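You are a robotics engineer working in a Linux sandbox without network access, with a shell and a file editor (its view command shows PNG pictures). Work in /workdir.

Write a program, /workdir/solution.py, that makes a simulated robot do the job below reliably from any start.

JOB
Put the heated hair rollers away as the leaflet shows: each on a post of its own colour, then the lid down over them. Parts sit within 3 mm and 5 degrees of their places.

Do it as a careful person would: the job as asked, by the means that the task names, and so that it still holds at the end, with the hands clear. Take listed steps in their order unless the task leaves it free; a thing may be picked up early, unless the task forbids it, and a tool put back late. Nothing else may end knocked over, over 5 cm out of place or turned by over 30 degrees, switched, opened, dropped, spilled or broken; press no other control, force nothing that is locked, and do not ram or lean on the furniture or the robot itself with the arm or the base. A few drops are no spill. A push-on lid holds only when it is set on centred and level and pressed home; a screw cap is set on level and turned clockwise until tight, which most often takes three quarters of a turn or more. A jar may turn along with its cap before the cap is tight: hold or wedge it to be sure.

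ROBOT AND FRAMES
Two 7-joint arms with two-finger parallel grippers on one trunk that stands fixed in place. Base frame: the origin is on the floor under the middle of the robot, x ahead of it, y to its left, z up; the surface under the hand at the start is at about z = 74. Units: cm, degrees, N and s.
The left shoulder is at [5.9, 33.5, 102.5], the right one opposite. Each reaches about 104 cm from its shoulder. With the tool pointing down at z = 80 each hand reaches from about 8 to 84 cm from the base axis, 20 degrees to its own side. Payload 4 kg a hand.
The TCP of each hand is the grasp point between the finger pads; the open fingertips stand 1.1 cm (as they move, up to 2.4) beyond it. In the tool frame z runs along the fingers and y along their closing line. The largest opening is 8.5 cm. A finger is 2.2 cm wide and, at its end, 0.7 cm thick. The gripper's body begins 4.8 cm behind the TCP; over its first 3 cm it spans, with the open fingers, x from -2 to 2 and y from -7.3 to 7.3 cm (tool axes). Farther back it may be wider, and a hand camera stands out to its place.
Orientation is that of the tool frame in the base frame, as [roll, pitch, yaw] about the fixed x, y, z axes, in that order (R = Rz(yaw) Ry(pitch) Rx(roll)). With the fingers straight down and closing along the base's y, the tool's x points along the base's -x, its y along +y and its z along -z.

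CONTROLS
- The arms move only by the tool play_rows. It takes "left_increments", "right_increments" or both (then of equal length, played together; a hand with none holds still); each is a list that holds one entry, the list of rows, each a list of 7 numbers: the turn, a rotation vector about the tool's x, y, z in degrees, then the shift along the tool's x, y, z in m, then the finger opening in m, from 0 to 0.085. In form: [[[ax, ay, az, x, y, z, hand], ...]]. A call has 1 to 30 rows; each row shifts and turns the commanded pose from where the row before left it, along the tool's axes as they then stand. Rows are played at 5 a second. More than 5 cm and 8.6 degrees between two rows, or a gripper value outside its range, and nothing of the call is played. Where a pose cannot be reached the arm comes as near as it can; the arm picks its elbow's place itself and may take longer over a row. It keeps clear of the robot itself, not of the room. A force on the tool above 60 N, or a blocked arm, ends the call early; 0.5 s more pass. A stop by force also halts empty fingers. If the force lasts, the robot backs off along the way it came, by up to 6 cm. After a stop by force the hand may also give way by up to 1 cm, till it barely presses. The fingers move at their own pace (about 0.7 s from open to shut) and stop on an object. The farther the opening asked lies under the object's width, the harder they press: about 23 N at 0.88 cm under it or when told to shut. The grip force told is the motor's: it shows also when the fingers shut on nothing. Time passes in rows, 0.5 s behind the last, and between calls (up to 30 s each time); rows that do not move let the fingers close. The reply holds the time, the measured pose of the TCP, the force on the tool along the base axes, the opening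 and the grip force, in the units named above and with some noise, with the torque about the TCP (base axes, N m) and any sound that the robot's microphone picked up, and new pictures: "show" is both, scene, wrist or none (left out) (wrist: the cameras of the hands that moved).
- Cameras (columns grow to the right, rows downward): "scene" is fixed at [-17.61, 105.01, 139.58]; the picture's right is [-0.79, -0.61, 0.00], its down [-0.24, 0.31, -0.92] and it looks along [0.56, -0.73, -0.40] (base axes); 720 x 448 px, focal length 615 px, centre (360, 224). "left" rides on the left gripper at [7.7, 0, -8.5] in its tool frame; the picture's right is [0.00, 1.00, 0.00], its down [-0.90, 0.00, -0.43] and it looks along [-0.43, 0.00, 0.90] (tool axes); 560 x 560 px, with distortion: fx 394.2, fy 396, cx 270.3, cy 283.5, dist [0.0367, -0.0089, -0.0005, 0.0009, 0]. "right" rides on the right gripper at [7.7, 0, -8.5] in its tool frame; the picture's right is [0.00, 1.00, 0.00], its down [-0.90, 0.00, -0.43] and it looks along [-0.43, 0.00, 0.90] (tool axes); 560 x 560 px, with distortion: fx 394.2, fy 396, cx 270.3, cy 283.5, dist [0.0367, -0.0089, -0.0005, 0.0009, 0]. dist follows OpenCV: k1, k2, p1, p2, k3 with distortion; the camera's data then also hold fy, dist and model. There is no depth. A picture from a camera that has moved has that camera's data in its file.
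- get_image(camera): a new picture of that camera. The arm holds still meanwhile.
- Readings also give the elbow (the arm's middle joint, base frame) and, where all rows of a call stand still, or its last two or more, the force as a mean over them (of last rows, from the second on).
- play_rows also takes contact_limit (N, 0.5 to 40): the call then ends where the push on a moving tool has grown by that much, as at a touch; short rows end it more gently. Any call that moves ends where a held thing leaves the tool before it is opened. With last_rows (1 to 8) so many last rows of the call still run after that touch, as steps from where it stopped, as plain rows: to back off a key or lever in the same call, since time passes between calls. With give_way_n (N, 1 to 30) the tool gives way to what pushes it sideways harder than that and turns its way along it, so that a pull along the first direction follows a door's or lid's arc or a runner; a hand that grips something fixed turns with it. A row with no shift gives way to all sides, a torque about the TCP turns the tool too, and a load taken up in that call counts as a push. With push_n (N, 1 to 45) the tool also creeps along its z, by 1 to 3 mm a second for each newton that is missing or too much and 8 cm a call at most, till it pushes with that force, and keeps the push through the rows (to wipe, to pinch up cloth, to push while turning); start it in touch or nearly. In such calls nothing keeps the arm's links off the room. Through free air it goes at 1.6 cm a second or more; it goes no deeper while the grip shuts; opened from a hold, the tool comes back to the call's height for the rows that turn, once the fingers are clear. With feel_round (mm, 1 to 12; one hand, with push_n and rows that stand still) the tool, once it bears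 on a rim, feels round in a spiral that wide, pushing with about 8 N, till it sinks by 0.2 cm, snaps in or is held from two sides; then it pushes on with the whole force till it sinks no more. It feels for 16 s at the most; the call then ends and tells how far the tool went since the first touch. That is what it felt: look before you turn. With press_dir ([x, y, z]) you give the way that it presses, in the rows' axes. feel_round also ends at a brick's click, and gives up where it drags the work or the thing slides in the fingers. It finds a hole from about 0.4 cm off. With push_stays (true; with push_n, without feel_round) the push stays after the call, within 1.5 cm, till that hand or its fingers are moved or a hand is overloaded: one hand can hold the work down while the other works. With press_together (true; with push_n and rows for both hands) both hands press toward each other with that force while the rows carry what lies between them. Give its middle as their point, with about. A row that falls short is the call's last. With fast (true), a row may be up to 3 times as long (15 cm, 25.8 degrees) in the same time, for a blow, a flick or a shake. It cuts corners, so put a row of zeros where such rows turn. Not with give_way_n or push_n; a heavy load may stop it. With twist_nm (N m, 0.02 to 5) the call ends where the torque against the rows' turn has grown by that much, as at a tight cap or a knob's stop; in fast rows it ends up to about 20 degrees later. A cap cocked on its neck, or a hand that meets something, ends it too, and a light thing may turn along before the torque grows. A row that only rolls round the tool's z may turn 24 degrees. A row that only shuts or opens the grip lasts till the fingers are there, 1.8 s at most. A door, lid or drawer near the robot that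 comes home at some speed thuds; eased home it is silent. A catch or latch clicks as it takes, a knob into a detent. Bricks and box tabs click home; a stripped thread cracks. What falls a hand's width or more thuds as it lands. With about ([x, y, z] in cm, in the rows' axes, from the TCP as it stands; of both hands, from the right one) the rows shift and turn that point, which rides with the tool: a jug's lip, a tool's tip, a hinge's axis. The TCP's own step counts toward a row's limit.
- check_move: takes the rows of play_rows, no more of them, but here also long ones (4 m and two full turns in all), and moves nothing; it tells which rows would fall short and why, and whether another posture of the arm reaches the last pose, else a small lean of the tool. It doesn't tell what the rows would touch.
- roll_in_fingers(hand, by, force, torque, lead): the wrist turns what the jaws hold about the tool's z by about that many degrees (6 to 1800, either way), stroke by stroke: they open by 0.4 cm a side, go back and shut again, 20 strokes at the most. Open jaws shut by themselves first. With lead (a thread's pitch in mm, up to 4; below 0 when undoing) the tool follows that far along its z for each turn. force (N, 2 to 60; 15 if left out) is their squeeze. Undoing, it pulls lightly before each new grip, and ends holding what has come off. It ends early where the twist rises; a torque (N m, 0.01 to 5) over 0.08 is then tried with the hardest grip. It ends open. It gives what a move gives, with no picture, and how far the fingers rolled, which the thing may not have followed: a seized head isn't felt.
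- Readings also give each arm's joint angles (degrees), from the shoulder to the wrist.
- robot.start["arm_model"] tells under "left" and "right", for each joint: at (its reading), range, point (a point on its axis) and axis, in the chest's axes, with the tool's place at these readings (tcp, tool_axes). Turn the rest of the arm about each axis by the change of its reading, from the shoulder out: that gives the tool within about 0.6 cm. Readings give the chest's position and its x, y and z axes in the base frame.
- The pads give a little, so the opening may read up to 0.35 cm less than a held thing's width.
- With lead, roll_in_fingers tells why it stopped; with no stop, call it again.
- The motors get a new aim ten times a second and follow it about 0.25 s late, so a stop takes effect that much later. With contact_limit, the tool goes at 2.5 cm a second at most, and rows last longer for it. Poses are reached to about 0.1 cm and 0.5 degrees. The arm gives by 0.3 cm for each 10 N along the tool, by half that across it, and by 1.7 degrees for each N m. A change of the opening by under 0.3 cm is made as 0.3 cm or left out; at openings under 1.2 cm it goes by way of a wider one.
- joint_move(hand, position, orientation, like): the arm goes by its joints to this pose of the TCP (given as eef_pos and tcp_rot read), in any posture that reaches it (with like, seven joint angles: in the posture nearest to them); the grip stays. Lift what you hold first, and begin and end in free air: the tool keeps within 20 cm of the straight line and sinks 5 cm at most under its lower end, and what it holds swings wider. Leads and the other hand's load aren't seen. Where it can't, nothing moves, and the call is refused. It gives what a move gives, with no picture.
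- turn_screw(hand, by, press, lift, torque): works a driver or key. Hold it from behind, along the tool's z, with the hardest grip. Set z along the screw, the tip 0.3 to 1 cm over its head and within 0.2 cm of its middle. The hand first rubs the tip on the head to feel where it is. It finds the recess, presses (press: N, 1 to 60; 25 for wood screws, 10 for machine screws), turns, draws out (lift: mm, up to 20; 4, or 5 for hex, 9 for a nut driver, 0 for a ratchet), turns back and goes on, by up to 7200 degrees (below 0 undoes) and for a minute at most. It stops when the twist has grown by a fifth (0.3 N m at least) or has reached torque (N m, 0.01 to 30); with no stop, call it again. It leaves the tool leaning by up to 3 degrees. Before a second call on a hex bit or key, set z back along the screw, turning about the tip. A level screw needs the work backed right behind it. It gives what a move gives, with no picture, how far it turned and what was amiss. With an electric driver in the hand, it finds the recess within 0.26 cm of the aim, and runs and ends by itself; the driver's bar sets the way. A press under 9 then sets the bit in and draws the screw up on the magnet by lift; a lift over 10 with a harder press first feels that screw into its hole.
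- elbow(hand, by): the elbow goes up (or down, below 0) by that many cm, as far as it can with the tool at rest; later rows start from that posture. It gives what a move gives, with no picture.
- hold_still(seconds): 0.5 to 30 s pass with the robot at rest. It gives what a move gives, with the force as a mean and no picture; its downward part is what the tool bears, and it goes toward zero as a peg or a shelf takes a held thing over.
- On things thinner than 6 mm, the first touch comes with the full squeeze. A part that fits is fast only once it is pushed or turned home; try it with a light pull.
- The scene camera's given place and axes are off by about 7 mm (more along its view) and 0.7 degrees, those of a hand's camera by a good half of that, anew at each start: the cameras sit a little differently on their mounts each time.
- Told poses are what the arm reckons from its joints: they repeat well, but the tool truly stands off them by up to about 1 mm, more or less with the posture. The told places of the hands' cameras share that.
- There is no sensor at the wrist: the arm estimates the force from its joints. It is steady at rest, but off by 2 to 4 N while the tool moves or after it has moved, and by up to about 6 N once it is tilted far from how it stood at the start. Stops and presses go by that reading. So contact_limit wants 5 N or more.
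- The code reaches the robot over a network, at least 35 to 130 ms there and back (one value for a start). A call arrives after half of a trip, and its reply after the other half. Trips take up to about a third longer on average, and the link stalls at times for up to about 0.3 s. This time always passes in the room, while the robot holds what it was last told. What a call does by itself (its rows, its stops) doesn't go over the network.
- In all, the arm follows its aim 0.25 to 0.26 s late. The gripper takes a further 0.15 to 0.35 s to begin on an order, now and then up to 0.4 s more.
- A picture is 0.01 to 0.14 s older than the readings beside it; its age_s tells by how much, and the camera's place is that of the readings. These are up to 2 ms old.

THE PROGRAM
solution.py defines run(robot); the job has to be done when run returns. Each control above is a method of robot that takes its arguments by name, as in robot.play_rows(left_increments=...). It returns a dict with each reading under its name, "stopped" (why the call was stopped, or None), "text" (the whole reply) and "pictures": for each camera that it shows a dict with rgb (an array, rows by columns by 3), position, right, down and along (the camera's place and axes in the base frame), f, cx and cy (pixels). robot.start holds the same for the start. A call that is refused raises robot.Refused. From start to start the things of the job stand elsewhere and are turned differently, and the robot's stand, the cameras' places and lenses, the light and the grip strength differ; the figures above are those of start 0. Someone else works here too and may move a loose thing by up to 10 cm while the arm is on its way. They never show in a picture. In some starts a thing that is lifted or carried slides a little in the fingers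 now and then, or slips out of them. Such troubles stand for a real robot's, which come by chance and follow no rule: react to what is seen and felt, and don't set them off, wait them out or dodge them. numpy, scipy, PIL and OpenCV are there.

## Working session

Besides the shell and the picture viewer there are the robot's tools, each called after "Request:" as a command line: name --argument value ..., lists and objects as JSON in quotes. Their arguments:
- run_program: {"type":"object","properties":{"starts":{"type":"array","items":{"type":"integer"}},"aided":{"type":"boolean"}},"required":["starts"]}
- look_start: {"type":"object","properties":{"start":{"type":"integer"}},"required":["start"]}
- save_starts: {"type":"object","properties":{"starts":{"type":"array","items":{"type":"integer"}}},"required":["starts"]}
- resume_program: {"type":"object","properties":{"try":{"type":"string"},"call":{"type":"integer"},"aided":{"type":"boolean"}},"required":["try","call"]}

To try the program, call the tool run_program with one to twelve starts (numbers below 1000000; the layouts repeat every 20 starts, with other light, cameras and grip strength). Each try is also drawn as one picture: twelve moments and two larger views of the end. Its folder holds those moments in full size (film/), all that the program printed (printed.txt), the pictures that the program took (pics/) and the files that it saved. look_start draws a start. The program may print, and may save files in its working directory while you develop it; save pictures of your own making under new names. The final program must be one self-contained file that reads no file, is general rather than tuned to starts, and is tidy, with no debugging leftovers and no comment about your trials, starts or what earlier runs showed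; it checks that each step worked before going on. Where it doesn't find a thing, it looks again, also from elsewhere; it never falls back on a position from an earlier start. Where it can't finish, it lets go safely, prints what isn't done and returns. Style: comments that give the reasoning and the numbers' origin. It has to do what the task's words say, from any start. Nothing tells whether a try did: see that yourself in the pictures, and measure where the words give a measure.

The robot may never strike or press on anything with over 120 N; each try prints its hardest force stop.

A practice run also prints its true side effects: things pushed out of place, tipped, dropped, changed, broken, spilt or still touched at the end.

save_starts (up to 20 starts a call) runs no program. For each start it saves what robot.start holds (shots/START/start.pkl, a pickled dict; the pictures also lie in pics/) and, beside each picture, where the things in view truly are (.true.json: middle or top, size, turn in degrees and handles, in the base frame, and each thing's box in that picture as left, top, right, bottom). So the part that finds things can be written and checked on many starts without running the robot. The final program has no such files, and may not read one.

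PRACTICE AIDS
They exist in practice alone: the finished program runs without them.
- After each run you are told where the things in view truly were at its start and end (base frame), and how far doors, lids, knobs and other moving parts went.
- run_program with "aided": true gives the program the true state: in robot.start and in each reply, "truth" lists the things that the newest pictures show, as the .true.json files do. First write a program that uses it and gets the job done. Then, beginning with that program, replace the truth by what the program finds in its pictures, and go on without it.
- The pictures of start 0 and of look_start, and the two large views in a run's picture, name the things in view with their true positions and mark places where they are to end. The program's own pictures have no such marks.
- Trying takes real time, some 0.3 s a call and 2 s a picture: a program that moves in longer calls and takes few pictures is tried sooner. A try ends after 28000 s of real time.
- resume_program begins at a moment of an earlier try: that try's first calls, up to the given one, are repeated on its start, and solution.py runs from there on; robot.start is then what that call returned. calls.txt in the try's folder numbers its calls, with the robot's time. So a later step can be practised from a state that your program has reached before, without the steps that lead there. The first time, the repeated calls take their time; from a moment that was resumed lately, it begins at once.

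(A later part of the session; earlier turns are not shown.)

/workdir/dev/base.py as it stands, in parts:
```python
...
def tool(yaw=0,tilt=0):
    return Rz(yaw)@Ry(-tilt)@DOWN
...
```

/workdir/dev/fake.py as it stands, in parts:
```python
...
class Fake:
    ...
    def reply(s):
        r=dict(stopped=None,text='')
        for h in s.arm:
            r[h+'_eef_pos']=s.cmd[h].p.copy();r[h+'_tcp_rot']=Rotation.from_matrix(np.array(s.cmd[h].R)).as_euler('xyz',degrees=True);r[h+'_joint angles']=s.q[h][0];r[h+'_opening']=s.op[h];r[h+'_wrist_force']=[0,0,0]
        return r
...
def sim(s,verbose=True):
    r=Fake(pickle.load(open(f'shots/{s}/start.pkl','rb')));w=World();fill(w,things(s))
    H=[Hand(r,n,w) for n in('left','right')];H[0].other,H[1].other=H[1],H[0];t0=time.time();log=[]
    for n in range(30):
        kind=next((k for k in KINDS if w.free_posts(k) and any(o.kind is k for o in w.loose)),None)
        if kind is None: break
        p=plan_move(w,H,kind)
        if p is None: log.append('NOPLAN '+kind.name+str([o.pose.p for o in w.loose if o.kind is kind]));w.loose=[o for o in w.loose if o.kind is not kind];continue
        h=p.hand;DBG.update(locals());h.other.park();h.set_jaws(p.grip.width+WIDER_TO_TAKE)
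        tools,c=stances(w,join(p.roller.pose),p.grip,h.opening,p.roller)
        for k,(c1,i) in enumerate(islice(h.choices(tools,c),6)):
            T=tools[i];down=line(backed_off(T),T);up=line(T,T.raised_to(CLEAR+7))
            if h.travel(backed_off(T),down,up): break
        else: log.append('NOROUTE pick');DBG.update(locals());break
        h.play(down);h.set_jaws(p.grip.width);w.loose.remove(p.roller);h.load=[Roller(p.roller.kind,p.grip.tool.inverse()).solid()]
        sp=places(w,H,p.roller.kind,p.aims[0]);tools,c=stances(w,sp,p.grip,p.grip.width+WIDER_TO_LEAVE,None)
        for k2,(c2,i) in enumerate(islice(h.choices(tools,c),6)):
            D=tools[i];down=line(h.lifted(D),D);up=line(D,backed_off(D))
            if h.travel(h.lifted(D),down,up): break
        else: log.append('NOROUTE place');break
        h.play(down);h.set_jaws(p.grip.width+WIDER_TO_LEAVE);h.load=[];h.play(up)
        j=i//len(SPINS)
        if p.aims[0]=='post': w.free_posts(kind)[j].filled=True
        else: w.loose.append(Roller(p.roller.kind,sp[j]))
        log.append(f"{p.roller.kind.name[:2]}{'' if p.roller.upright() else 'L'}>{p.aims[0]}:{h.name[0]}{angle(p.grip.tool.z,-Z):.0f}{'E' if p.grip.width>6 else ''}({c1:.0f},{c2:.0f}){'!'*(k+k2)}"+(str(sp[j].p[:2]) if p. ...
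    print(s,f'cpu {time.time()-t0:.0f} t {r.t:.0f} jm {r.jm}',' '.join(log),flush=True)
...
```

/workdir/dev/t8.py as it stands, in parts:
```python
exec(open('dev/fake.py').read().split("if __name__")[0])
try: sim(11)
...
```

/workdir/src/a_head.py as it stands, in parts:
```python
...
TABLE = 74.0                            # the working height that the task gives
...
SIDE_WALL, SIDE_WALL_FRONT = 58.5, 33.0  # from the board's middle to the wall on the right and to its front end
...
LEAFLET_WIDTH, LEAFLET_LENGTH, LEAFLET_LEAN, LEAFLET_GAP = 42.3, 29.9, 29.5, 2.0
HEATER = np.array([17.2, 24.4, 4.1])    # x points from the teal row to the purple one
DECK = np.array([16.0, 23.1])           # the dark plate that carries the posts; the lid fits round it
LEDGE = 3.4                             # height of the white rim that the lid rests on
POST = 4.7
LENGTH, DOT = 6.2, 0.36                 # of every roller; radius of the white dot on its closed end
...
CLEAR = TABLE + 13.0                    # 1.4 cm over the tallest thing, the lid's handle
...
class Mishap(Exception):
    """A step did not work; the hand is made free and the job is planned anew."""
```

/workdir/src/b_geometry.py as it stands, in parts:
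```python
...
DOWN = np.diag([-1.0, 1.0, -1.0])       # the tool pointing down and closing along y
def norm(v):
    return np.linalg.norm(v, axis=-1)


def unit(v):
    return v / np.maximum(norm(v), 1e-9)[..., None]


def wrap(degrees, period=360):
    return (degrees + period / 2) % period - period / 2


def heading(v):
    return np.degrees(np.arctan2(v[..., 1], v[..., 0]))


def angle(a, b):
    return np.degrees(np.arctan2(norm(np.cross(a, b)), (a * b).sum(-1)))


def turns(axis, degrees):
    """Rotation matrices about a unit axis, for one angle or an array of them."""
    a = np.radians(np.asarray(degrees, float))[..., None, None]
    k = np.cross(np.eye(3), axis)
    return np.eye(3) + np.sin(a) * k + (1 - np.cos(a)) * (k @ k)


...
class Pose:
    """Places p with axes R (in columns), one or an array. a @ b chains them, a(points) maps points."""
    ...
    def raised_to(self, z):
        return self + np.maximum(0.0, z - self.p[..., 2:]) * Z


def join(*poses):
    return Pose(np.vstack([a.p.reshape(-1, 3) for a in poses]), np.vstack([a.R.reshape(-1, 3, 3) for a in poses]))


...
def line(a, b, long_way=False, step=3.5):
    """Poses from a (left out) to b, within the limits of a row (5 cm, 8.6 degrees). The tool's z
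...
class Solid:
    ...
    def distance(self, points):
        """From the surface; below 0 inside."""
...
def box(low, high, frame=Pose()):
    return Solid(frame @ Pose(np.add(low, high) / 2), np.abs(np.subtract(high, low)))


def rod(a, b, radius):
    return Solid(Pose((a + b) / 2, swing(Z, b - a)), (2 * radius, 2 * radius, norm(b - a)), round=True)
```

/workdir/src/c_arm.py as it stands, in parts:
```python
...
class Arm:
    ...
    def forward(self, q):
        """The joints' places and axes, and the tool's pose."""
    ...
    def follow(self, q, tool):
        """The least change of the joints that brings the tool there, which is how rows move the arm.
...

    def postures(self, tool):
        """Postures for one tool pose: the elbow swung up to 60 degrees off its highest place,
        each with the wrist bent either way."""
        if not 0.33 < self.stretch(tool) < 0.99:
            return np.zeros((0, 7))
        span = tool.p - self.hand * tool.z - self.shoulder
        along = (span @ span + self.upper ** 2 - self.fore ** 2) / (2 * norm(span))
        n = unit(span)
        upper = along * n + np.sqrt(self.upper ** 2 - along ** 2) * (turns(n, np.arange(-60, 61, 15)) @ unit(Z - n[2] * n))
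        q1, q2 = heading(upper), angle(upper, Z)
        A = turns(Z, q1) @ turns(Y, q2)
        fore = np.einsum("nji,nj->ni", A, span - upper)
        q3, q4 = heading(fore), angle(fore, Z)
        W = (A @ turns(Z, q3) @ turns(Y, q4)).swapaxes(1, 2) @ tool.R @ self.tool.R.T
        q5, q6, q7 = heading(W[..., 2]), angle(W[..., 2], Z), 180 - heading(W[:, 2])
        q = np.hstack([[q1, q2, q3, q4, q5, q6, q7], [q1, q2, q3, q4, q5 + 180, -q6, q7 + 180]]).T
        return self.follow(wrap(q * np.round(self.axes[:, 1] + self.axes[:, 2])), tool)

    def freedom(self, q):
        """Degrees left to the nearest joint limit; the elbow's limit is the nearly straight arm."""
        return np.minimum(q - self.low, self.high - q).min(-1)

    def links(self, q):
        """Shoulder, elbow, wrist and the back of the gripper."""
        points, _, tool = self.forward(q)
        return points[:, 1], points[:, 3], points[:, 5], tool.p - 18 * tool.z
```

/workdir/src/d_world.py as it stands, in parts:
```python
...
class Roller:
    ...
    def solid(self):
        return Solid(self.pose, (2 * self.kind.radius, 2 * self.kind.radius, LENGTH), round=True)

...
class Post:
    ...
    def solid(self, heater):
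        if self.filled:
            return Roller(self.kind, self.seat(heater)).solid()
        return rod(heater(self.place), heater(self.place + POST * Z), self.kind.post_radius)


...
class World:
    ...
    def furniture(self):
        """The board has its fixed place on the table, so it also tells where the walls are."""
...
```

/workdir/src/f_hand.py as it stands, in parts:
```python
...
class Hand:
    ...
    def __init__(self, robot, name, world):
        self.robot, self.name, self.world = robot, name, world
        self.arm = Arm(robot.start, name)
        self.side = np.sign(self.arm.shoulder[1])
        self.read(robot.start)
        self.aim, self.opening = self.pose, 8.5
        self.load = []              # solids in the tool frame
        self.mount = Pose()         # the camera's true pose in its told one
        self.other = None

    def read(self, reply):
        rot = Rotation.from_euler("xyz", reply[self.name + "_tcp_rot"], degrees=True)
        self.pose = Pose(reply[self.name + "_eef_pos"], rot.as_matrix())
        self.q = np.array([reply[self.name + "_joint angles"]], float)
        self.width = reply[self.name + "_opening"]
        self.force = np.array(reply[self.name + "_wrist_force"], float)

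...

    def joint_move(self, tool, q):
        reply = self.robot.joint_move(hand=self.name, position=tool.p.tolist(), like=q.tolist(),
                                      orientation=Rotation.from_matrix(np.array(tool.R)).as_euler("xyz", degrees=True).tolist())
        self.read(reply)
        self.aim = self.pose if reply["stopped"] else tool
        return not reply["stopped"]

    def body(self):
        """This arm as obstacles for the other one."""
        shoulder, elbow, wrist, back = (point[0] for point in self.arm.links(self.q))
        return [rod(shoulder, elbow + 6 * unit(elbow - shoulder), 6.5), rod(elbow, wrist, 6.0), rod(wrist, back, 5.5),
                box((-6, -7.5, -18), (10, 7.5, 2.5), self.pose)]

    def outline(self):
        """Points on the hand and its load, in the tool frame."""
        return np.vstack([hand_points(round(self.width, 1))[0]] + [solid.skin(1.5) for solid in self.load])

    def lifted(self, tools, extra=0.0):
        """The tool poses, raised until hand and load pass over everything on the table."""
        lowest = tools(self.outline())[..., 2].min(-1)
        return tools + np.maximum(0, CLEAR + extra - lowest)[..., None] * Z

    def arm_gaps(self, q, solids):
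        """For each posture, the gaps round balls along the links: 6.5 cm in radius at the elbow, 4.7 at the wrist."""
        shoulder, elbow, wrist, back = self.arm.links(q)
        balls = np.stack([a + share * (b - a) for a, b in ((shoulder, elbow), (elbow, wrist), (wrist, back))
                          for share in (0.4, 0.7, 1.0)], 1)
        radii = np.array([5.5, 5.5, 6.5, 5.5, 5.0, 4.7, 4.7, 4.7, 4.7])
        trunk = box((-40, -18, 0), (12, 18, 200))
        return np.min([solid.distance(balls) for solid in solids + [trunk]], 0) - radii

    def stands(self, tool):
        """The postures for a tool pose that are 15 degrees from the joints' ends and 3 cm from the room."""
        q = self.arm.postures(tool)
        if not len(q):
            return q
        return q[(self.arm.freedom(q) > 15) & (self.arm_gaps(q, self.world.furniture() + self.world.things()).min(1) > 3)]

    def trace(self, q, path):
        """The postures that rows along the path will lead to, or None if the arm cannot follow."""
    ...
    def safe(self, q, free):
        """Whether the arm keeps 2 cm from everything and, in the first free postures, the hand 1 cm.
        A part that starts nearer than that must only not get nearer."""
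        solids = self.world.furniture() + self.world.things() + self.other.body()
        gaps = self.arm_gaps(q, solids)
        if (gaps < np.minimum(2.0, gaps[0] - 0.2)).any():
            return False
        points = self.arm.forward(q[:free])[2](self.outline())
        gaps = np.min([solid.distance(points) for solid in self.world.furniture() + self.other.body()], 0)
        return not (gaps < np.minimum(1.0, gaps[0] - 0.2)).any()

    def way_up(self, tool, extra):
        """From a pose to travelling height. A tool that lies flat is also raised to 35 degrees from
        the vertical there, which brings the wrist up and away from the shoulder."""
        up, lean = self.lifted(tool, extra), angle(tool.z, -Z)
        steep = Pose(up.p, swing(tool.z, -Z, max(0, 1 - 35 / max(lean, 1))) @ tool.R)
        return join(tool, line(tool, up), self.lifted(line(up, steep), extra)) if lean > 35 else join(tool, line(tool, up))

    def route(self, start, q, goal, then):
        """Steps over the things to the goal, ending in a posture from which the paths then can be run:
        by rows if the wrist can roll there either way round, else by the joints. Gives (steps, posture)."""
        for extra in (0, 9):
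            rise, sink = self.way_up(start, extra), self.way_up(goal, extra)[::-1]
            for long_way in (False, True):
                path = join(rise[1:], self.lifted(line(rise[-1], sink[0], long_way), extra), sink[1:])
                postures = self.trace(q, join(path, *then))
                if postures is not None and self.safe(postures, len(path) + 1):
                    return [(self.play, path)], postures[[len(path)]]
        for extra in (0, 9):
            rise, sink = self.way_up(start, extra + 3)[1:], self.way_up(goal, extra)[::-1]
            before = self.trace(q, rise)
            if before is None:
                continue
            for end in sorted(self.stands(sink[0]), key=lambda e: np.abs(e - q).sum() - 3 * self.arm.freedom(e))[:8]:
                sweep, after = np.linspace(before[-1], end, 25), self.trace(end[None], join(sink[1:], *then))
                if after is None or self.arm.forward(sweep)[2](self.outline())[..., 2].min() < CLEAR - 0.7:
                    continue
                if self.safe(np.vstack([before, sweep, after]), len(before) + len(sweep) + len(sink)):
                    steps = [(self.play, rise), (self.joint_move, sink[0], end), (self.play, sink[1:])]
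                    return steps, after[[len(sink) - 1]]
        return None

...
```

```bash
cd /workdir; cut -c1-260 runs/005_start0/printed.txt | sed -n 1,125p
```

```text
     1.7 elbow l n=0  [50.59, 19.87, 105.39] [180.0, 0.0, -179.9] F [0.7, 1.2, 0.3] w 8.53 0.1 ['left hand out of reach, approached as far as the arm can: row 1']
[[  3.1  23.1 -20.3  77.5   7.9  80.7 156.8]]
     4.9 elbow r n=0  [46.03, -28.9, 102.66] [180.0, 0.1, -179.9] F [1.0, 1.6, -0.4] w 8.53 0.0 ['right hand out of reach, approached as far as the arm can: row 1']
[[ -6.8  15.1 -16.1  93.3   4.3  72.1 169.9]]
== purple [42.9 -9.4 77.1] True right ('post', 'stand') 14.999999999999998
     9.0 play_ l n=15  [31.98, 44.97, 107.07] [-179.8, 0.2, -89.9] F [0.9, 0.6, -0.7] w 8.53 0.1 
    10.4 play_ r n=1  [46.03, -28.91, 102.65] [180.0, 0.1, -180.0] F [1.7, 1.6, -1.0] w 5.0 0.1 
    12.9 play_ r n=9  [41.24, -9.33, 90.25] [-179.9, 15.1, -180.0] F [1.2, 1.4, 0.2] w 5.04 0.2 
look 0 hover aim err [-0.03  0.07 -0.04] [-0.1  -0.1  -0.03]
    13.9 play_ r n=2  [41.93, -9.39, 85.37] [-179.9, 15.0, 179.9] F [0.9, 0.8, -0.5] w 5.04 0.0 
look 1 near aim err [ 0.01  0.01 -0.  ] [-0.1   0.   -0.13]
    16.6 play_ r n=2 8 [42.56, -9.39, 80.45] [-179.9, 15.0, -180.0] F [0.6, 0.9, -0.5] w 5.04 0.1 
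    18.3 play_ r n=1  [42.56, -9.4, 80.48] [-179.9, 15.1, -180.0] F [0.5, 1.3, -0.4] w 3.8 23.2 
look 2 gripped aim err [-0.    0.    0.02] [-0.1  -0.1  -0.03]
('large purple roller', [42.9, -9.4, 77.1], 0, 111.0) [42.9 -9.4 77.1]
    21.4 play_ r n=12  [63.18, 1.74, 93.42] [-179.9, 15.1, -180.0] F [0.3, 1.0, -1.8] w 3.8 22.8 
look 3 over aim err [-0.03  0.03 -0.04] [-0.1  -0.1  -0.03]
('large purple roller', [63.6, 1.7, 90.0], 0, 111.0) [63.52  1.73 90.06]
    22.3 play_ r n=1  [63.21, 1.79, 90.99] [-179.9, 15.2, -180.0] F [0.0, 1.2, -1.4] w 3.8 22.7 
look 4 low aim err [-0.    0.08  0.13] [-0.1  -0.2  -0.03]
    25.1 play_ r n=6 8 [63.22, 1.78, 85.7] [-179.9, 15.2, -180.0] F [-1.0, -0.2, 1.8] w 3.8 23.0 
left to go [0.01 0.07 0.14]
    26.6 play_ r n=1  [63.16, 1.79, 85.49] [-179.9, 15.2, -180.0] F [0.8, 0.8, -0.4] w 4.4 0.0 
    27.7 play_ r n=3  [61.84, 1.7, 95.47] [-179.9, 15.2, -180.0] F [0.7, 2.5, -1.5] w 4.4 0.1 
look 5 after aim err [-0.08 -0.01  0.08] [-0.1  -0.2  -0.03]
RESULT ('large purple roller', [63.6, 1.8, 82.3], 0, 111.0) [63.55  1.71 82.2 ]
== purple [ 57.9 -24.1  78.1] True right ('post', 'stand') 14.999999999999998
    29.3 play_ r n=1  [61.94, 1.78, 95.4] [-179.9, 15.2, -180.0] F [-0.2, 1.5, -1.2] w 5.0 0.0 
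    31.9 play_ r n=10  [56.33, -24.09, 91.35] [180.0, 15.2, -180.0] F [0.3, 0.5, 0.0] w 5.0 0.1 
look 6 hover aim err [0.06 0.01 0.06] [ 0.  -0.2  0. ]
    33.0 play_ r n=2  [56.94, -24.06, 86.4] [-179.9, 15.1, -180.0] F [0.4, 0.7, -0.8] w 5.0 0.0 
look 7 near aim err [0.02 0.04 0.03] [-0.1  -0.1  -0.03]
    35.6 play_ r n=2 8 [57.59, -24.06, 81.4] [-179.9, 15.1, -180.0] F [1.8, 1.7, -0.9] w 5.0 0.0 
    37.3 play_ r n=1  [57.59, -24.11, 81.51] [180.0, 15.0, -180.0] F [0.6, 0.7, -1.4] w 3.76 22.7 
look 8 gripped aim err [ 0.03 -0.01  0.05] [ 0. -0.  0.]
('large purple roller', [57.9, -24.1, 78.1], 1, -102.0) [ 57.9 -24.1  78.1]
    41.2 play_ r n=16  [63.27, 12.63, 93.51] [179.7, 15.2, -150.1] F [1.3, 2.0, -1.1] w 3.76 23.1 
look 9 over aim err [0.01 0.04 0.05] [ 0.35 -0.03 -0.02]
('large purple roller', [63.6, 12.8, 90.1], 1, -72.0) [63.56 12.82 90.16]
    42.2 play_ r n=1  [63.31, 12.61, 90.97] [179.7, 15.1, -150.1] F [0.2, 1.7, -1.5] w 3.76 23.0 
look 10 low aim err [0.05 0.02 0.11] [ 0.3   0.06 -0.02]
    45.0 play_ r n=6 8 [63.23, 12.62, 85.7] [179.8, 15.2, -150.1] F [-2.6, 1.8, 1.2] w 3.76 22.7 
left to go [-0.03  0.03  0.14]
    46.5 play_ r n=1  [63.29, 12.56, 85.52] [179.8, 14.9, -150.0] F [0.3, 0.6, 0.7] w 4.4 0.1 
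    47.6 play_ r n=3  [62.21, 11.97, 95.5] [179.8, 14.9, -150.0] F [-0.2, 0.5, -1.1] w 4.4 0.0 
look 11 after aim err [0.07 0.02 0.11] [0.12 0.18 0.05]
RESULT ('large purple roller', [63.5, 12.8, 82.3], 0, -72.0) [63.55 12.76 82.2 ]
== purple [ 78.  -13.7  78.1] True right ('post', 'stand') 14.999999999999998
    49.2 play_ r n=1  [62.23, 11.97, 95.48] [179.8, 14.9, -150.0] F [-0.4, 0.6, -0.9] w 5.0 0.1 
    50.0 play_ r n=1  [62.23, 11.97, 95.49] [179.8, 14.9, -150.0] F [-0.3, 0.8, -0.7] w 5.0 0.1 
    52.8 joint r n=0  [76.43, -14.16, 91.22] [179.8, 15.2, -165.2] F [1.0, 1.8, -1.1] w 5.0 0.1 
    53.5 play_ r n=1  [76.44, -14.18, 91.27] [179.9, 15.2, -165.2] F [0.8, 1.2, -0.7] w 5.0 0.0 
look 12 hover aim err [ 0.02 -0.06 -0.02] [ 0.14 -0.17 -0.17]
    54.6 play_ r n=2  [77.06, -14.01, 86.34] [179.9, 15.1, -165.2] F [1.3, 1.2, 0.4] w 5.0 0.0 
look 13 near aim err [ 0.01 -0.06 -0.03] [ 0.12 -0.07 -0.17]
    57.2 play_ r n=2 8 [77.64, -13.76, 81.42] [179.9, 15.1, -165.2] F [0.1, 0.9, 0.3] w 5.0 0.0 
    58.9 play_ r n=1  [77.65, -13.81, 81.44] [179.9, 15.2, -165.2] F [0.6, 0.5, 0.4] w 3.8 22.6 
look 14 gripped aim err [-0.02 -0.02 -0.02] [ 0.14 -0.17 -0.17]
('large purple roller', [78.0, -13.7, 78.1], 0, -166.0) [ 78.  -13.7  78.1]
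    65.8 play_ r n=30  [69.33, -1.53, 93.75] [-172.9, -10.8, 17.2] F [0.2, 0.8, -0.5] w 3.8 22.4 
    70.1 play_ r n=19  [63.54, 6.92, 93.46] [-179.9, 15.3, -104.9] F [0.3, 0.9, 0.1] w 3.8 22.1 
look 15 over aim err [0.08 0.01 0.  ] [ 0.26 -0.17  0.07]
('large purple roller', [63.6, 7.3, 90.1], 0, -106.0) [63.64  7.26 90.11]
    71.1 play_ r n=1  [63.5, 6.9, 90.85] [-180.0, 15.1, -104.9] F [1.0, 0.8, -1.2] w 3.8 22.5 
look 16 low aim err [ 0.04 -0.01 -0.01] [ 0.1  -0.03  0.1 ]
    73.9 play_ r n=6 8 [63.44, 6.94, 85.61] [180.0, 15.2, -104.8] F [-2.6, -0.7, 2.8] w 3.8 22.7 
left to go [-0.02  0.03  0.05]
    75.5 play_ r n=1  [63.45, 6.93, 85.62] [-179.9, 15.3, -104.9] F [1.2, 0.9, 0.1] w 4.4 0.0 
    76.7 play_ r n=3  [63.24, 5.69, 95.44] [179.9, 15.1, -105.0] F [0.4, 2.0, -1.5] w 4.4 0.0 
look 17 after aim err [0.11 0.03 0.05] [0.12 0.07 0.03]
RESULT ('large purple roller', [63.5, 7.3, 82.3], 0, -106.0) [63.55  7.24 82.2 ]
== purple [71.  12.8 78.1] True left ('post', 'stand') 0.0
    83.5 play_ r n=30  [31.95, -33.43, 107.05] [179.9, 0.0, 90.0] F [0.5, 0.9, -0.1] w 4.4 0.1 
    84.8 play_ l n=1  [32.02, 44.94, 107.06] [-179.9, 0.2, -90.0] F [0.3, 1.1, 0.2] w 5.04 0.1 
    89.2 play_ l n=18  [71.03, 12.73, 91.54] [-180.0, 0.1, -165.2] F [-0.2, 0.8, 1.0] w 5.04 0.0 
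look 18 hover aim err [ 0.03 -0.07  0.04] [ 0.03 -0.1  -0.2 ]
    90.3 play_ l n=2  [71.05, 12.82, 86.44] [-180.0, 0.1, -165.1] F [-0.9, -0.3, 0.6] w 5.04 0.1 
look 19 near aim err [ 0.05  0.02 -0.06] [ 0.03 -0.1  -0.1 ]
    92.9 play_ l n=2 8 [71.01, 12.79, 81.5] [-180.0, 0.1, -165.2] F [-0.9, -0.2, 0.4] w 5.04 0.0 
    94.8 play_ l n=1  [71.03, 12.78, 81.5] [-180.0, 0.1, -165.1] F [-0.7, -0.3, 0.4] w 3.76 22.5 
look 20 gripped aim err [ 0.03 -0.02  0.  ] [ 0.03 -0.1  -0.1 ]
('large purple roller', [71.0, 12.8, 78.1], 0, -64.0) [71.  12.8 78.1]
    98.7 play_ l n=16  [63.57, 18.25, 93.54] [-180.0, 0.0, -90.0] F [-0.3, -1.0, 0.1] w 3.76 22.6 
look 21 over aim err [ 0.02 -0.04  0.04] [ 0. -0.  0.]
('large purple roller', [63.6, 18.2, 90.2], 0, 11.0) [63.57 18.25 90.14]
    99.5 play_ l n=1  [63.56, 18.26, 90.97] [-180.0, 0.0, -90.1] F [-0.5, -0.3, 0.6] w 3.76 22.3 
look 22 low aim err [ 0.01 -0.03  0.07] [-0.  -0.  -0.1]
   102.3 play_ l n=6 8 [63.53, 18.28, 85.67] [179.9, 0.0, -90.1] F [-0.7, 0.1, 3.1] w 3.76 22.9 
left to go [-0.02 -0.01  0.07]
   103.5 play_ l n=1  [63.55, 18.27, 85.46] [179.9, 0.0, -90.1] F [-0.5, -0.6, 1.1] w 4.4 0.0 
   104.8 play_ l n=3  [63.58, 18.24, 95.67] [-180.0, 0.0, -90.1] F [-0.7, -1.5, 0.4] w 4.4 0.0 
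look 23 after aim err [ 0.03 -0.05  0.07] [-0.  -0.  -0.1]
RESULT ('large purple roller', [63.5, 18.2, 82.3], 0, 11.0) [63.55 18.29 82.2 ]
== pink [ 57.4 -14.3  78.1] True right ('post', 'stand') 0.0
   108.8 play_ l n=15  [31.96, 45.03, 107.09] [-180.0, -0.1, -90.0] F [1.0, -1.0, 0.5] w 4.4 0.0 
   110.1 play_ r n=1  [31.96, -33.39, 107.06] [179.9, 0.0, 89.9] F [0.8, 1.3, -0.2] w 4.12 0.1 
NOROUTE pick
   113.2 play_ l n=1  [32.01, 45.02, 107.08] [179.9, 0.0, -90.1] F [0.9, -1.1, 0.5] w 4.0 0.0 
   116.2 play_ l n=12  [59.99, 38.61, 98.35] [-180.0, 0.2, -25.1] F [-0.4, -1.4, 1.0] w 4.0 0.0 
look 24 lid hover aim err [-0.01  0.01  0.05] [ 0.08  0.18 -0.1 ]
   117.5 play_ l n=3  [59.98, 38.61, 98.36] [-180.0, 0.2, -25.2] F [-0.5, -1.4, 0.8] w 4.0 0.0 
look 25 lid hover aim err [-0.02  0.01  0.06] [ 0.08  0.18 -0.2 ]
   118.7 play_ l n=3  [60.04, 38.63, 90.4] [-180.0, 0.2, -25.2] F [1.3, -1.0, 0.0] w 4.0 0.1 
look 26 lid near aim err [0.04 0.03 0.1 ] [ 0.08  0.18 -0.2 ]
   120.9 play_ l n=2 8 [59.99, 38.59, 86.34] [-180.0, 0.2, -25.2] F [0.4, -0.1, 0.6] w 4.0 0.0 
   122.1 play_ l n=1  [59.98, 38.61, 86.35] [-180.0, 0.2, -25.1] F [0.9, 0.7, 0.3] w 1.59 23.4 
look 27 lid gripped aim err [-0.02  0.01  0.05] [ 0.08  0.18 -0.1 ]
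('clear roller lid', [60.0, 38.6, 80.3], 0, 155.0)
   125.8 play_ l n=15  [58.59, 10.0, 98.36] [-179.8, -0.3, -90.1] F [0.5, -1.5, -1.4] w 1.59 22.9 
look 28 lid over aim err [-0.03  0.    0.06] [-0.3 -0.2 -0.1]
[{'name': 'clear roller lid', 'centre': [58.6, 10.0, 92.3], 'size': [23.8, 16.8, 10.6], 'yaw': 90.0, 'tilt': 1, 'foot_top_z': [86.9, 97.7]}] [58.63  9.94 87.06]
   126.8 play_ l n=2  [58.66, 10.01, 91.8] [180.0, 0.1, -90.0] F [-0.4, -0.4, -1.2] w 1.59 22.8 
look 29 lid low aim err [0.04 0.01 0.1 ] [0.1 0.  0. ]
   129.7 play_ l n=11 8 [58.6, 9.96, 89.73] [180.0, 0.2, -90.0] F [1.8, 0.2, -2.4] w 1.59 23.0 ["stopped in row 11 (left hand): the force on the tool changed by as much as was asked; the commanded pose now lies on the row's line, as far along as the tool got"]
left to go [-0.02 -0.04  0.03]
look 30 lid down aim err [0. 0. 0.] [0. 0. 0.]
[{'name': 'clear roller lid', 'centre': [58.6, 10.0, 83.7], 'size': [23.8, 16.8, 10.6], 'yaw': 90.0, 'tilt': 0, 'foot_top_z': [78.4, 89.0]}]
   131.8 play_ l n=7 20 [58.6, 9.95, 89.72] [-179.9, 0.2, -90.0] F [-2.6, 2.6, 13.9] w 1.59 22.5 
left to go [-0.02 -0.05  0.02]
look 31 lid pressed aim err [ 0.   -0.01  0.99] [-0.  -0.1 -0. ]
[{'name': 'clear roller lid', 'centre': [58.6, 10.0, 83.7], 'size': [23.8, 16.8, 10.6], 'yaw': 90.0, 'tilt': 0, 'foot_top_z': [78.4, 89.0]}]
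   133.8 play_ l n=1  [58.6, 9.96, 89.75] [180.0, 0.1, -90.0] F [1.8, 0.4, -0.3] w 4.04 0.1 
   135.9 play_ l n=4  [58.66, 10.06, 101.69] [179.8, -0.3, -90.0] F [0.7, -0.4, -0.5] w 4.04 0.0 
look 32 lid after aim err [ 0.04  0.06 -0.01] [-0.3  0.2 -0. ]
[{'name': 'roller heater', 'centre': [58.5, 10.0, 79.4], 'size': [24.4, 17.4, 8.8], 'yaw': -90.0, 'tilt': 0, 'foot_top_z': [75.0, 83.8]}, {'name': 'clear roller lid', 'centre': [58.6, 10.0, 83.7], 'size': [23.8, 16.8, 10.6], 'yaw': 90.0, 'tilt': 0, 'foot_top_z
```

View /workdir/runs/005_start0/film.png

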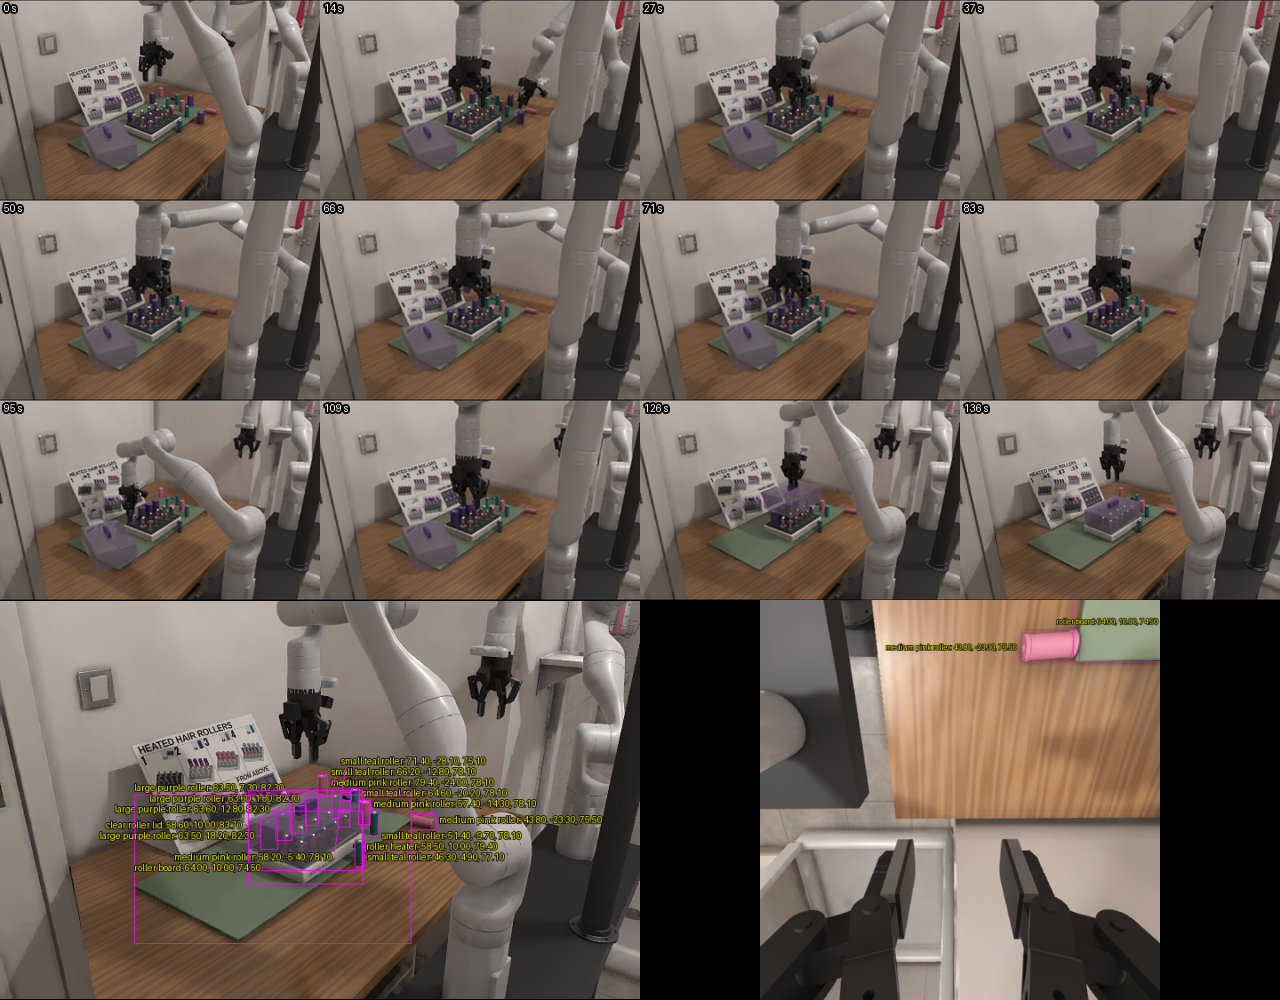

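```bash
cd /workdir; head -5 runs/005_start0/calls.txt; sed -n 70,80p runs/005_start0/calls.txt | cut -c1-300; tail -3 runs/005_start2/calls.txt | cut -c1-400; ls runs/005_start0 runs/005_start0/pics | head -20; cat runs/005_start0/pics/*true* 2>/dev/null | head -c 300
```

```text
1 1.7 s elbow
2 4.9 s elbow
3 9.0 s play_rows
4 10.4 s play_rows
5 12.9 s play_rows
70 104.8 s play_rows
71 104.9 s get_image
72 108.8 s play_rows
73 110.1 s play_rows
74 113.2 s play_rows
75 116.2 s play_rows
76 116.2 s get_image
77 117.5 s play_rows
78 117.5 s get_image
79 118.7 s play_rows
80 118.7 s get_image
62 89.3 s play_rows
63 89.4 s get_image
64 92.1 s play_rows
runs/005_start0:
calls.txt
film
film.png
pics
printed.txt
shots.pkl
solution.py

runs/005_start0/pics:
000_left.json
000_left.png
000_right.json
000_right.png
000_scene.json
000_scene.png
007_right.json
007_right.png
009_right.json
009_right.png
```

```bash
cd /workdir; python3 - <<'E'
s=open('src/c_arm.py').read()
old=s[s.index("    def postures(self"):s.index("    def freedom")]
new='''    def rough_postures(self, tool, swivel, bend):
        """Postures, good to 2 degrees, with the elbow swung by swivel off its highest place and the
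        wrist bent the way of bend's sign. Tool poses or swivels may come as arrays."""
        span = tool.p - self.hand * tool.z - self.shoulder
        length, n = norm(span)[..., None], unit(span)
        along = np.clip((length ** 2 + self.upper ** 2 - self.fore ** 2) / (2 * length), -self.upper, self.upper)
        up, swivel = unit(Z - n[..., 2:] * n), np.radians(swivel)[..., None]
        upper = along * n + np.sqrt(self.upper ** 2 - along ** 2) * (np.cos(swivel) * up + np.sin(swivel) * np.cross(up, n))
        q1, q2 = heading(upper), angle(upper, Z)
        A = turns(Z, q1) @ turns(Y, q2)
        fore = np.einsum("nji,nj->ni", A, span - upper)
        q3, q4 = heading(fore), angle(fore, Z)
        W = (A @ turns(Z, q3) @ turns(Y, q4)).swapaxes(1, 2) @ tool.R @ self.tool.R.T
        q5, q6, q7 = heading(W[..., 2]), angle(W[..., 2], Z), 180 - heading(W[:, 2])
        q = np.stack([q1, q2, q3, q4, q5, q6, q7], 1) * np.round(self.axes[:, 1] + self.axes[:, 2])
        return wrap(np.where(q[:, [5]] * bend < 0, q * [1, 1, 1, 1, 1, -1, 1] + [0, 0, 0, 0, 180, 0, 180], q))

    def postures(self, tool):
        """Postures for one tool pose: the elbow up to 60 degrees off its highest place, the wrist bent either way."""
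        if not 0.33 < self.stretch(tool) < 0.99:
            return np.zeros((0, 7))
        return self.follow(np.vstack([self.rough_postures(tool, np.arange(-60, 61, 15), bend) for bend in (1, -1)]), tool)

'''
s=s.replace(old,new)
open('src/c_arm.py','w').write(s)

s=open('src/f_hand.py').read()
old=s[s.index("    def route(self"):]
new='''    def by_rows(self, start, q, goal, then):
        """Straight over the things to the goal, the wrist rolling either way round, so that the paths
        then can follow. Gives the steps and the posture at the goal, or None."""
        for extra in (0, 9):
            rise, sink = self.way_up(start, extra), self.way_up(goal, extra)[::-1]
            for long_way in (False, True):
                path = join(rise[1:], self.lifted(line(rise[-1], sink[0], long_way), extra), sink[1:])
                postures = self.trace(q, join(path, *then))
                if postures is not None and self.safe(postures, len(path) + 1):
                    return [(self.play, path)], postures[[len(path)]]
        return None

    def by_joints(self, start, q, goal, then):
        """The same by joint_move, which is slower but chooses the posture: near the present one,
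        far from the joints' ends and with a high elbow."""
        for first, last in ((3, 0), (9, 9), (12, 0)):
            rise, sink = self.way_up(start, first)[1:], self.way_up(goal, last)[::-1]
            before, ends = self.trace(q, rise), self.stands(sink[0])
            if before is None or not len(ends):
                continue
            merit = 3 * self.arm.freedom(ends) + 25 * self.arm.links(ends)[1][:, 2] - np.abs(ends - q).sum(1)
            for end in ends[np.argsort(-merit)[:8]]:
                sweep = np.linspace(before[-1], end, 25)
                tools = self.arm.forward(sweep)[2]
                # joint_move allows 20 cm off the straight line and 5 cm under its lower end.
                if (norm(tools.p - np.linspace(tools.p[0], tools.p[-1], 25)).max() > 17
                        or tools.p[:, 2].min() < tools.p[[0, -1], 2].min() - 4
                        or tools(self.outline())[..., 2].min() < CLEAR - 0.7
                        or any(np.abs(sweep[[0, -1]] - refused).max() < 10 for refused in self.refused)):
                    continue
                after = self.trace(end[None], join(sink[1:], *then))
                if after is not None and self.safe(np.vstack([before, sweep, after]), len(before) + len(sweep) + len(sink)):
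                    return [(self.play, rise), (self.joint_move, sink[0], end), (self.play, sink[1:])], after[[len(sink) - 1]]
        return None

    def spot(self, x, outward, yaw):
        """A pose high in front of the shoulder. At yaw 135 the wrist's roll is in the middle of its range."""
        y = max(self.arm.shoulder[1] + outward * self.side, self.world.board.p[1] - SIDE_WALL + 16)
        return Pose((x, y, TABLE + 33), turns(Z, yaw * self.side) @ DOWN)

    def find_way(self, goal, then):
        """Directly if possible; else the posture is first put right, on the spot or in front of the shoulder."""
        def leg(start, q, end, then, means=(self.by_rows, self.by_joints)):
            return next(filter(None, (way(start, q, end, then) for way in means)), None)

        direct = leg(self.aim, self.q, goal, then)
        if direct:
            return direct[0]
        for via in [self.way_up(self.aim, 6)[-1]] + [self.spot(46, -8, yaw) for yaw in (135, 50, 220)]:
            first = leg(self.aim, self.q, via, (), (self.by_joints, self.by_rows))
            second = first and leg(via, first[1], goal, then)
            if second:
                return first[0] + second[0]
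        return None

    def travel(self, goal, *then):
        """Goes through free air to the goal; False if there is no safe way."""
        for _ in range(4):
            steps = self.find_way(goal, then)
            if steps is None:
                return False
            try:
                if all(move(*arguments) for move, *arguments in steps):
                    return True
                raise Mishap(f"the {self.name} arm was stopped on its way")
            except self.robot.Refused:
                self.refused += [np.vstack([self.q, step[2]]) for step in steps if step[0] == self.joint_move]
        return False

    def park(self):
        """Back and to its own side, out of the other arm's way and view."""
        if norm(self.aim.p - self.spot(38, 12, 0).p) > 7:
            if not any(self.travel(self.spot(x, 12, yaw)) for x in (34, 42) for yaw in (135, 90, 45)):
                raise Mishap(f"the {self.name} arm finds no way to the side")

    def choices(self, tools, costs):
        """The tool poses that this arm can take, as (cost, index), the cheapest first."""
        stretch = np.maximum(self.arm.stretch(tools), self.arm.stretch(tools.raised_to(CLEAR + 7)))
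        q = self.arm.rough_postures(tools, 0, self.q[0, 5])
        costs = (costs + np.where(stretch > 0.985, np.inf, 60 * np.maximum(0, stretch - 0.93))  # a straight arm follows badly
                 + np.abs(q - self.q).max(1) / 150 + np.maximum(0, 40 - self.arm.freedom(q)) / 20
                 + np.maximum(0, -8 - tools.p[:, 1]) * (self.side > 0) / 2)                    # the right arm cannot park farther out
        for i in np.argsort(costs)[:np.isfinite(costs).sum()]:
            if len(self.stands(tools[i])) and len(self.stands(tools[i].raised_to(CLEAR + 7))):
                yield costs[i], i
'''
s=s.replace(old,new).replace("        self.other = None\n","        self.other = None\n        self.refused = []           # first and last posture of joint moves that the robot would not make\n")
s=s.replace('''        trunk = box((-40, -18, 0), (12, 18, 200))
        return np.min([solid.distance(balls) for solid in solids + [trunk]], 0) - radii
''','''        return np.min([solid.distance(balls) for solid in solids + self.trunk], 0) - radii
''').replace("        self.other = None\n","        self.trunk = [box((-40, -18, 0), (12, 18, 200)), rod(self.arm.shoulder * [1, 1, 0], self.arm.shoulder, 6.0)]\n        self.other = None\n")
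s=s.replace("for solid in self.world.furniture() + self.other.body()], 0)","for solid in self.world.furniture() + self.other.body() + self.trunk], 0)")
open('src/f_hand.py','w').write(s)
s=open('src/a_head.py').read()
s=s.replace("[17.2, 24.4, 4.1]","[17.2, 24.4, 4.2]").replace("POST = 4.7","POST = 4.6")
open('src/a_head.py','w').write(s)
s=open('dev/fake.py').read()
s=s.replace("    def joint_move(s","""    def elbow(s,hand,by):
        a=s.arm[hand];s.q[hand]=a.follow(a.rough_postures(join(s.cmd[hand]),0,s.q[hand][0,5]),s.cmd[hand]);s.t+=2;return s.reply()
    def joint_move(s""").replace("t0=time.time();log=[]","t0=time.time();log=[]\n    for h in H: h.read(r.elbow(h.name,10))")
open('dev/fake.py','w').write(s)
E
export OMP_NUM_THREADS=1 OPENBLAS_NUM_THREADS=1; (python3 dev/fake.py "range(0,10)" > view/f0.txt 2>&1 &) ; timeout 550 python3 dev/fake.py "range(10,20)" > view/f1.txt 2>&1; sleep 15; cat view/f0.txt view/f1.txt
```

```text
Traceback (most recent call last):
  File "/workdir/dev/fake.py", line 75, in <module>
    for s in eval(sys.argv[1]): sim(s)
                                ~~~^^^
  File "/workdir/dev/fake.py", line 56, in sim
    h=p.hand;DBG.update(locals());h.other.park();h.set_jaws(p.grip.width+WIDER_TO_TAKE)
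                                  ~~~~~~~~~~~~^^
  File "f_hand", line 186, in park
Mishap: the right arm finds no way to the side
10 cpu 11 t 271 jm 3 pu>post:r0(0,0) pu>post:r15(0,0) pu>post:r0(0,1) pu>post:r15(2,1) pi>post:r15(1,1) pi>post:r15(1,0) piL>stand:r75(4,9)[34. 15.] pi>post:l15(1,2) piL>lay:r90(2,2)[32.5  0. ] piL>stand:l65(2,4)[32.5  0. ] pi>post:r0(1,2) te>post:r0(0,1) te>post:r15(0,1) te>post:r0(0,1) te>post:l15(5,2) teL>stand:l55(4,3)[32.5 -7.5] te>post:l0(1,2)
11 cpu 6 t 58 jm 0 pu>post:l0(0,0) pu>post:l15(1,0) pu>post:r30(1,1) NOROUTE place
12 cpu 8 t 203 jm 6 pu>post:r15(0,0) pu>post:r15(0,1) pu>post:r15(0,1) pu>post:l30(3,0) pi>post:l0(0,0) pi>post:r0(0,0) pi>post:r15(1,1) pi>post:r15(2,2) te>post:r0(0,1) te>post:r0(0,1) te>post:r15(0,1) te>post:l0(1,1) te>post:r15(2,3)
13 cpu 10 t 91 jm 2 pu>post:l0(1,0) pu>post:r30(1,0) puL>stand:r65(5,4)![34. 20.] pu>post:l0(2,1) NOROUTE place
14 cpu 8 t 17 jm 0 pu>post:l0(1,0) NOROUTE pick
Traceback (most recent call last):
  File "/workdir/dev/fake.py", line 75, in <module>
    for s in eval(sys.argv[1]): sim(s)
                                ~~~^^^
  File "/workdir/dev/fake.py", line 56, in sim
    h=p.hand;DBG.update(locals());h.other.park();h.set_jaws(p.grip.width+WIDER_TO_TAKE)
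                                  ~~~~~~~~~~~~^^
  File "f_hand", line 186, in park
Mishap: the right arm finds no way to the side
```

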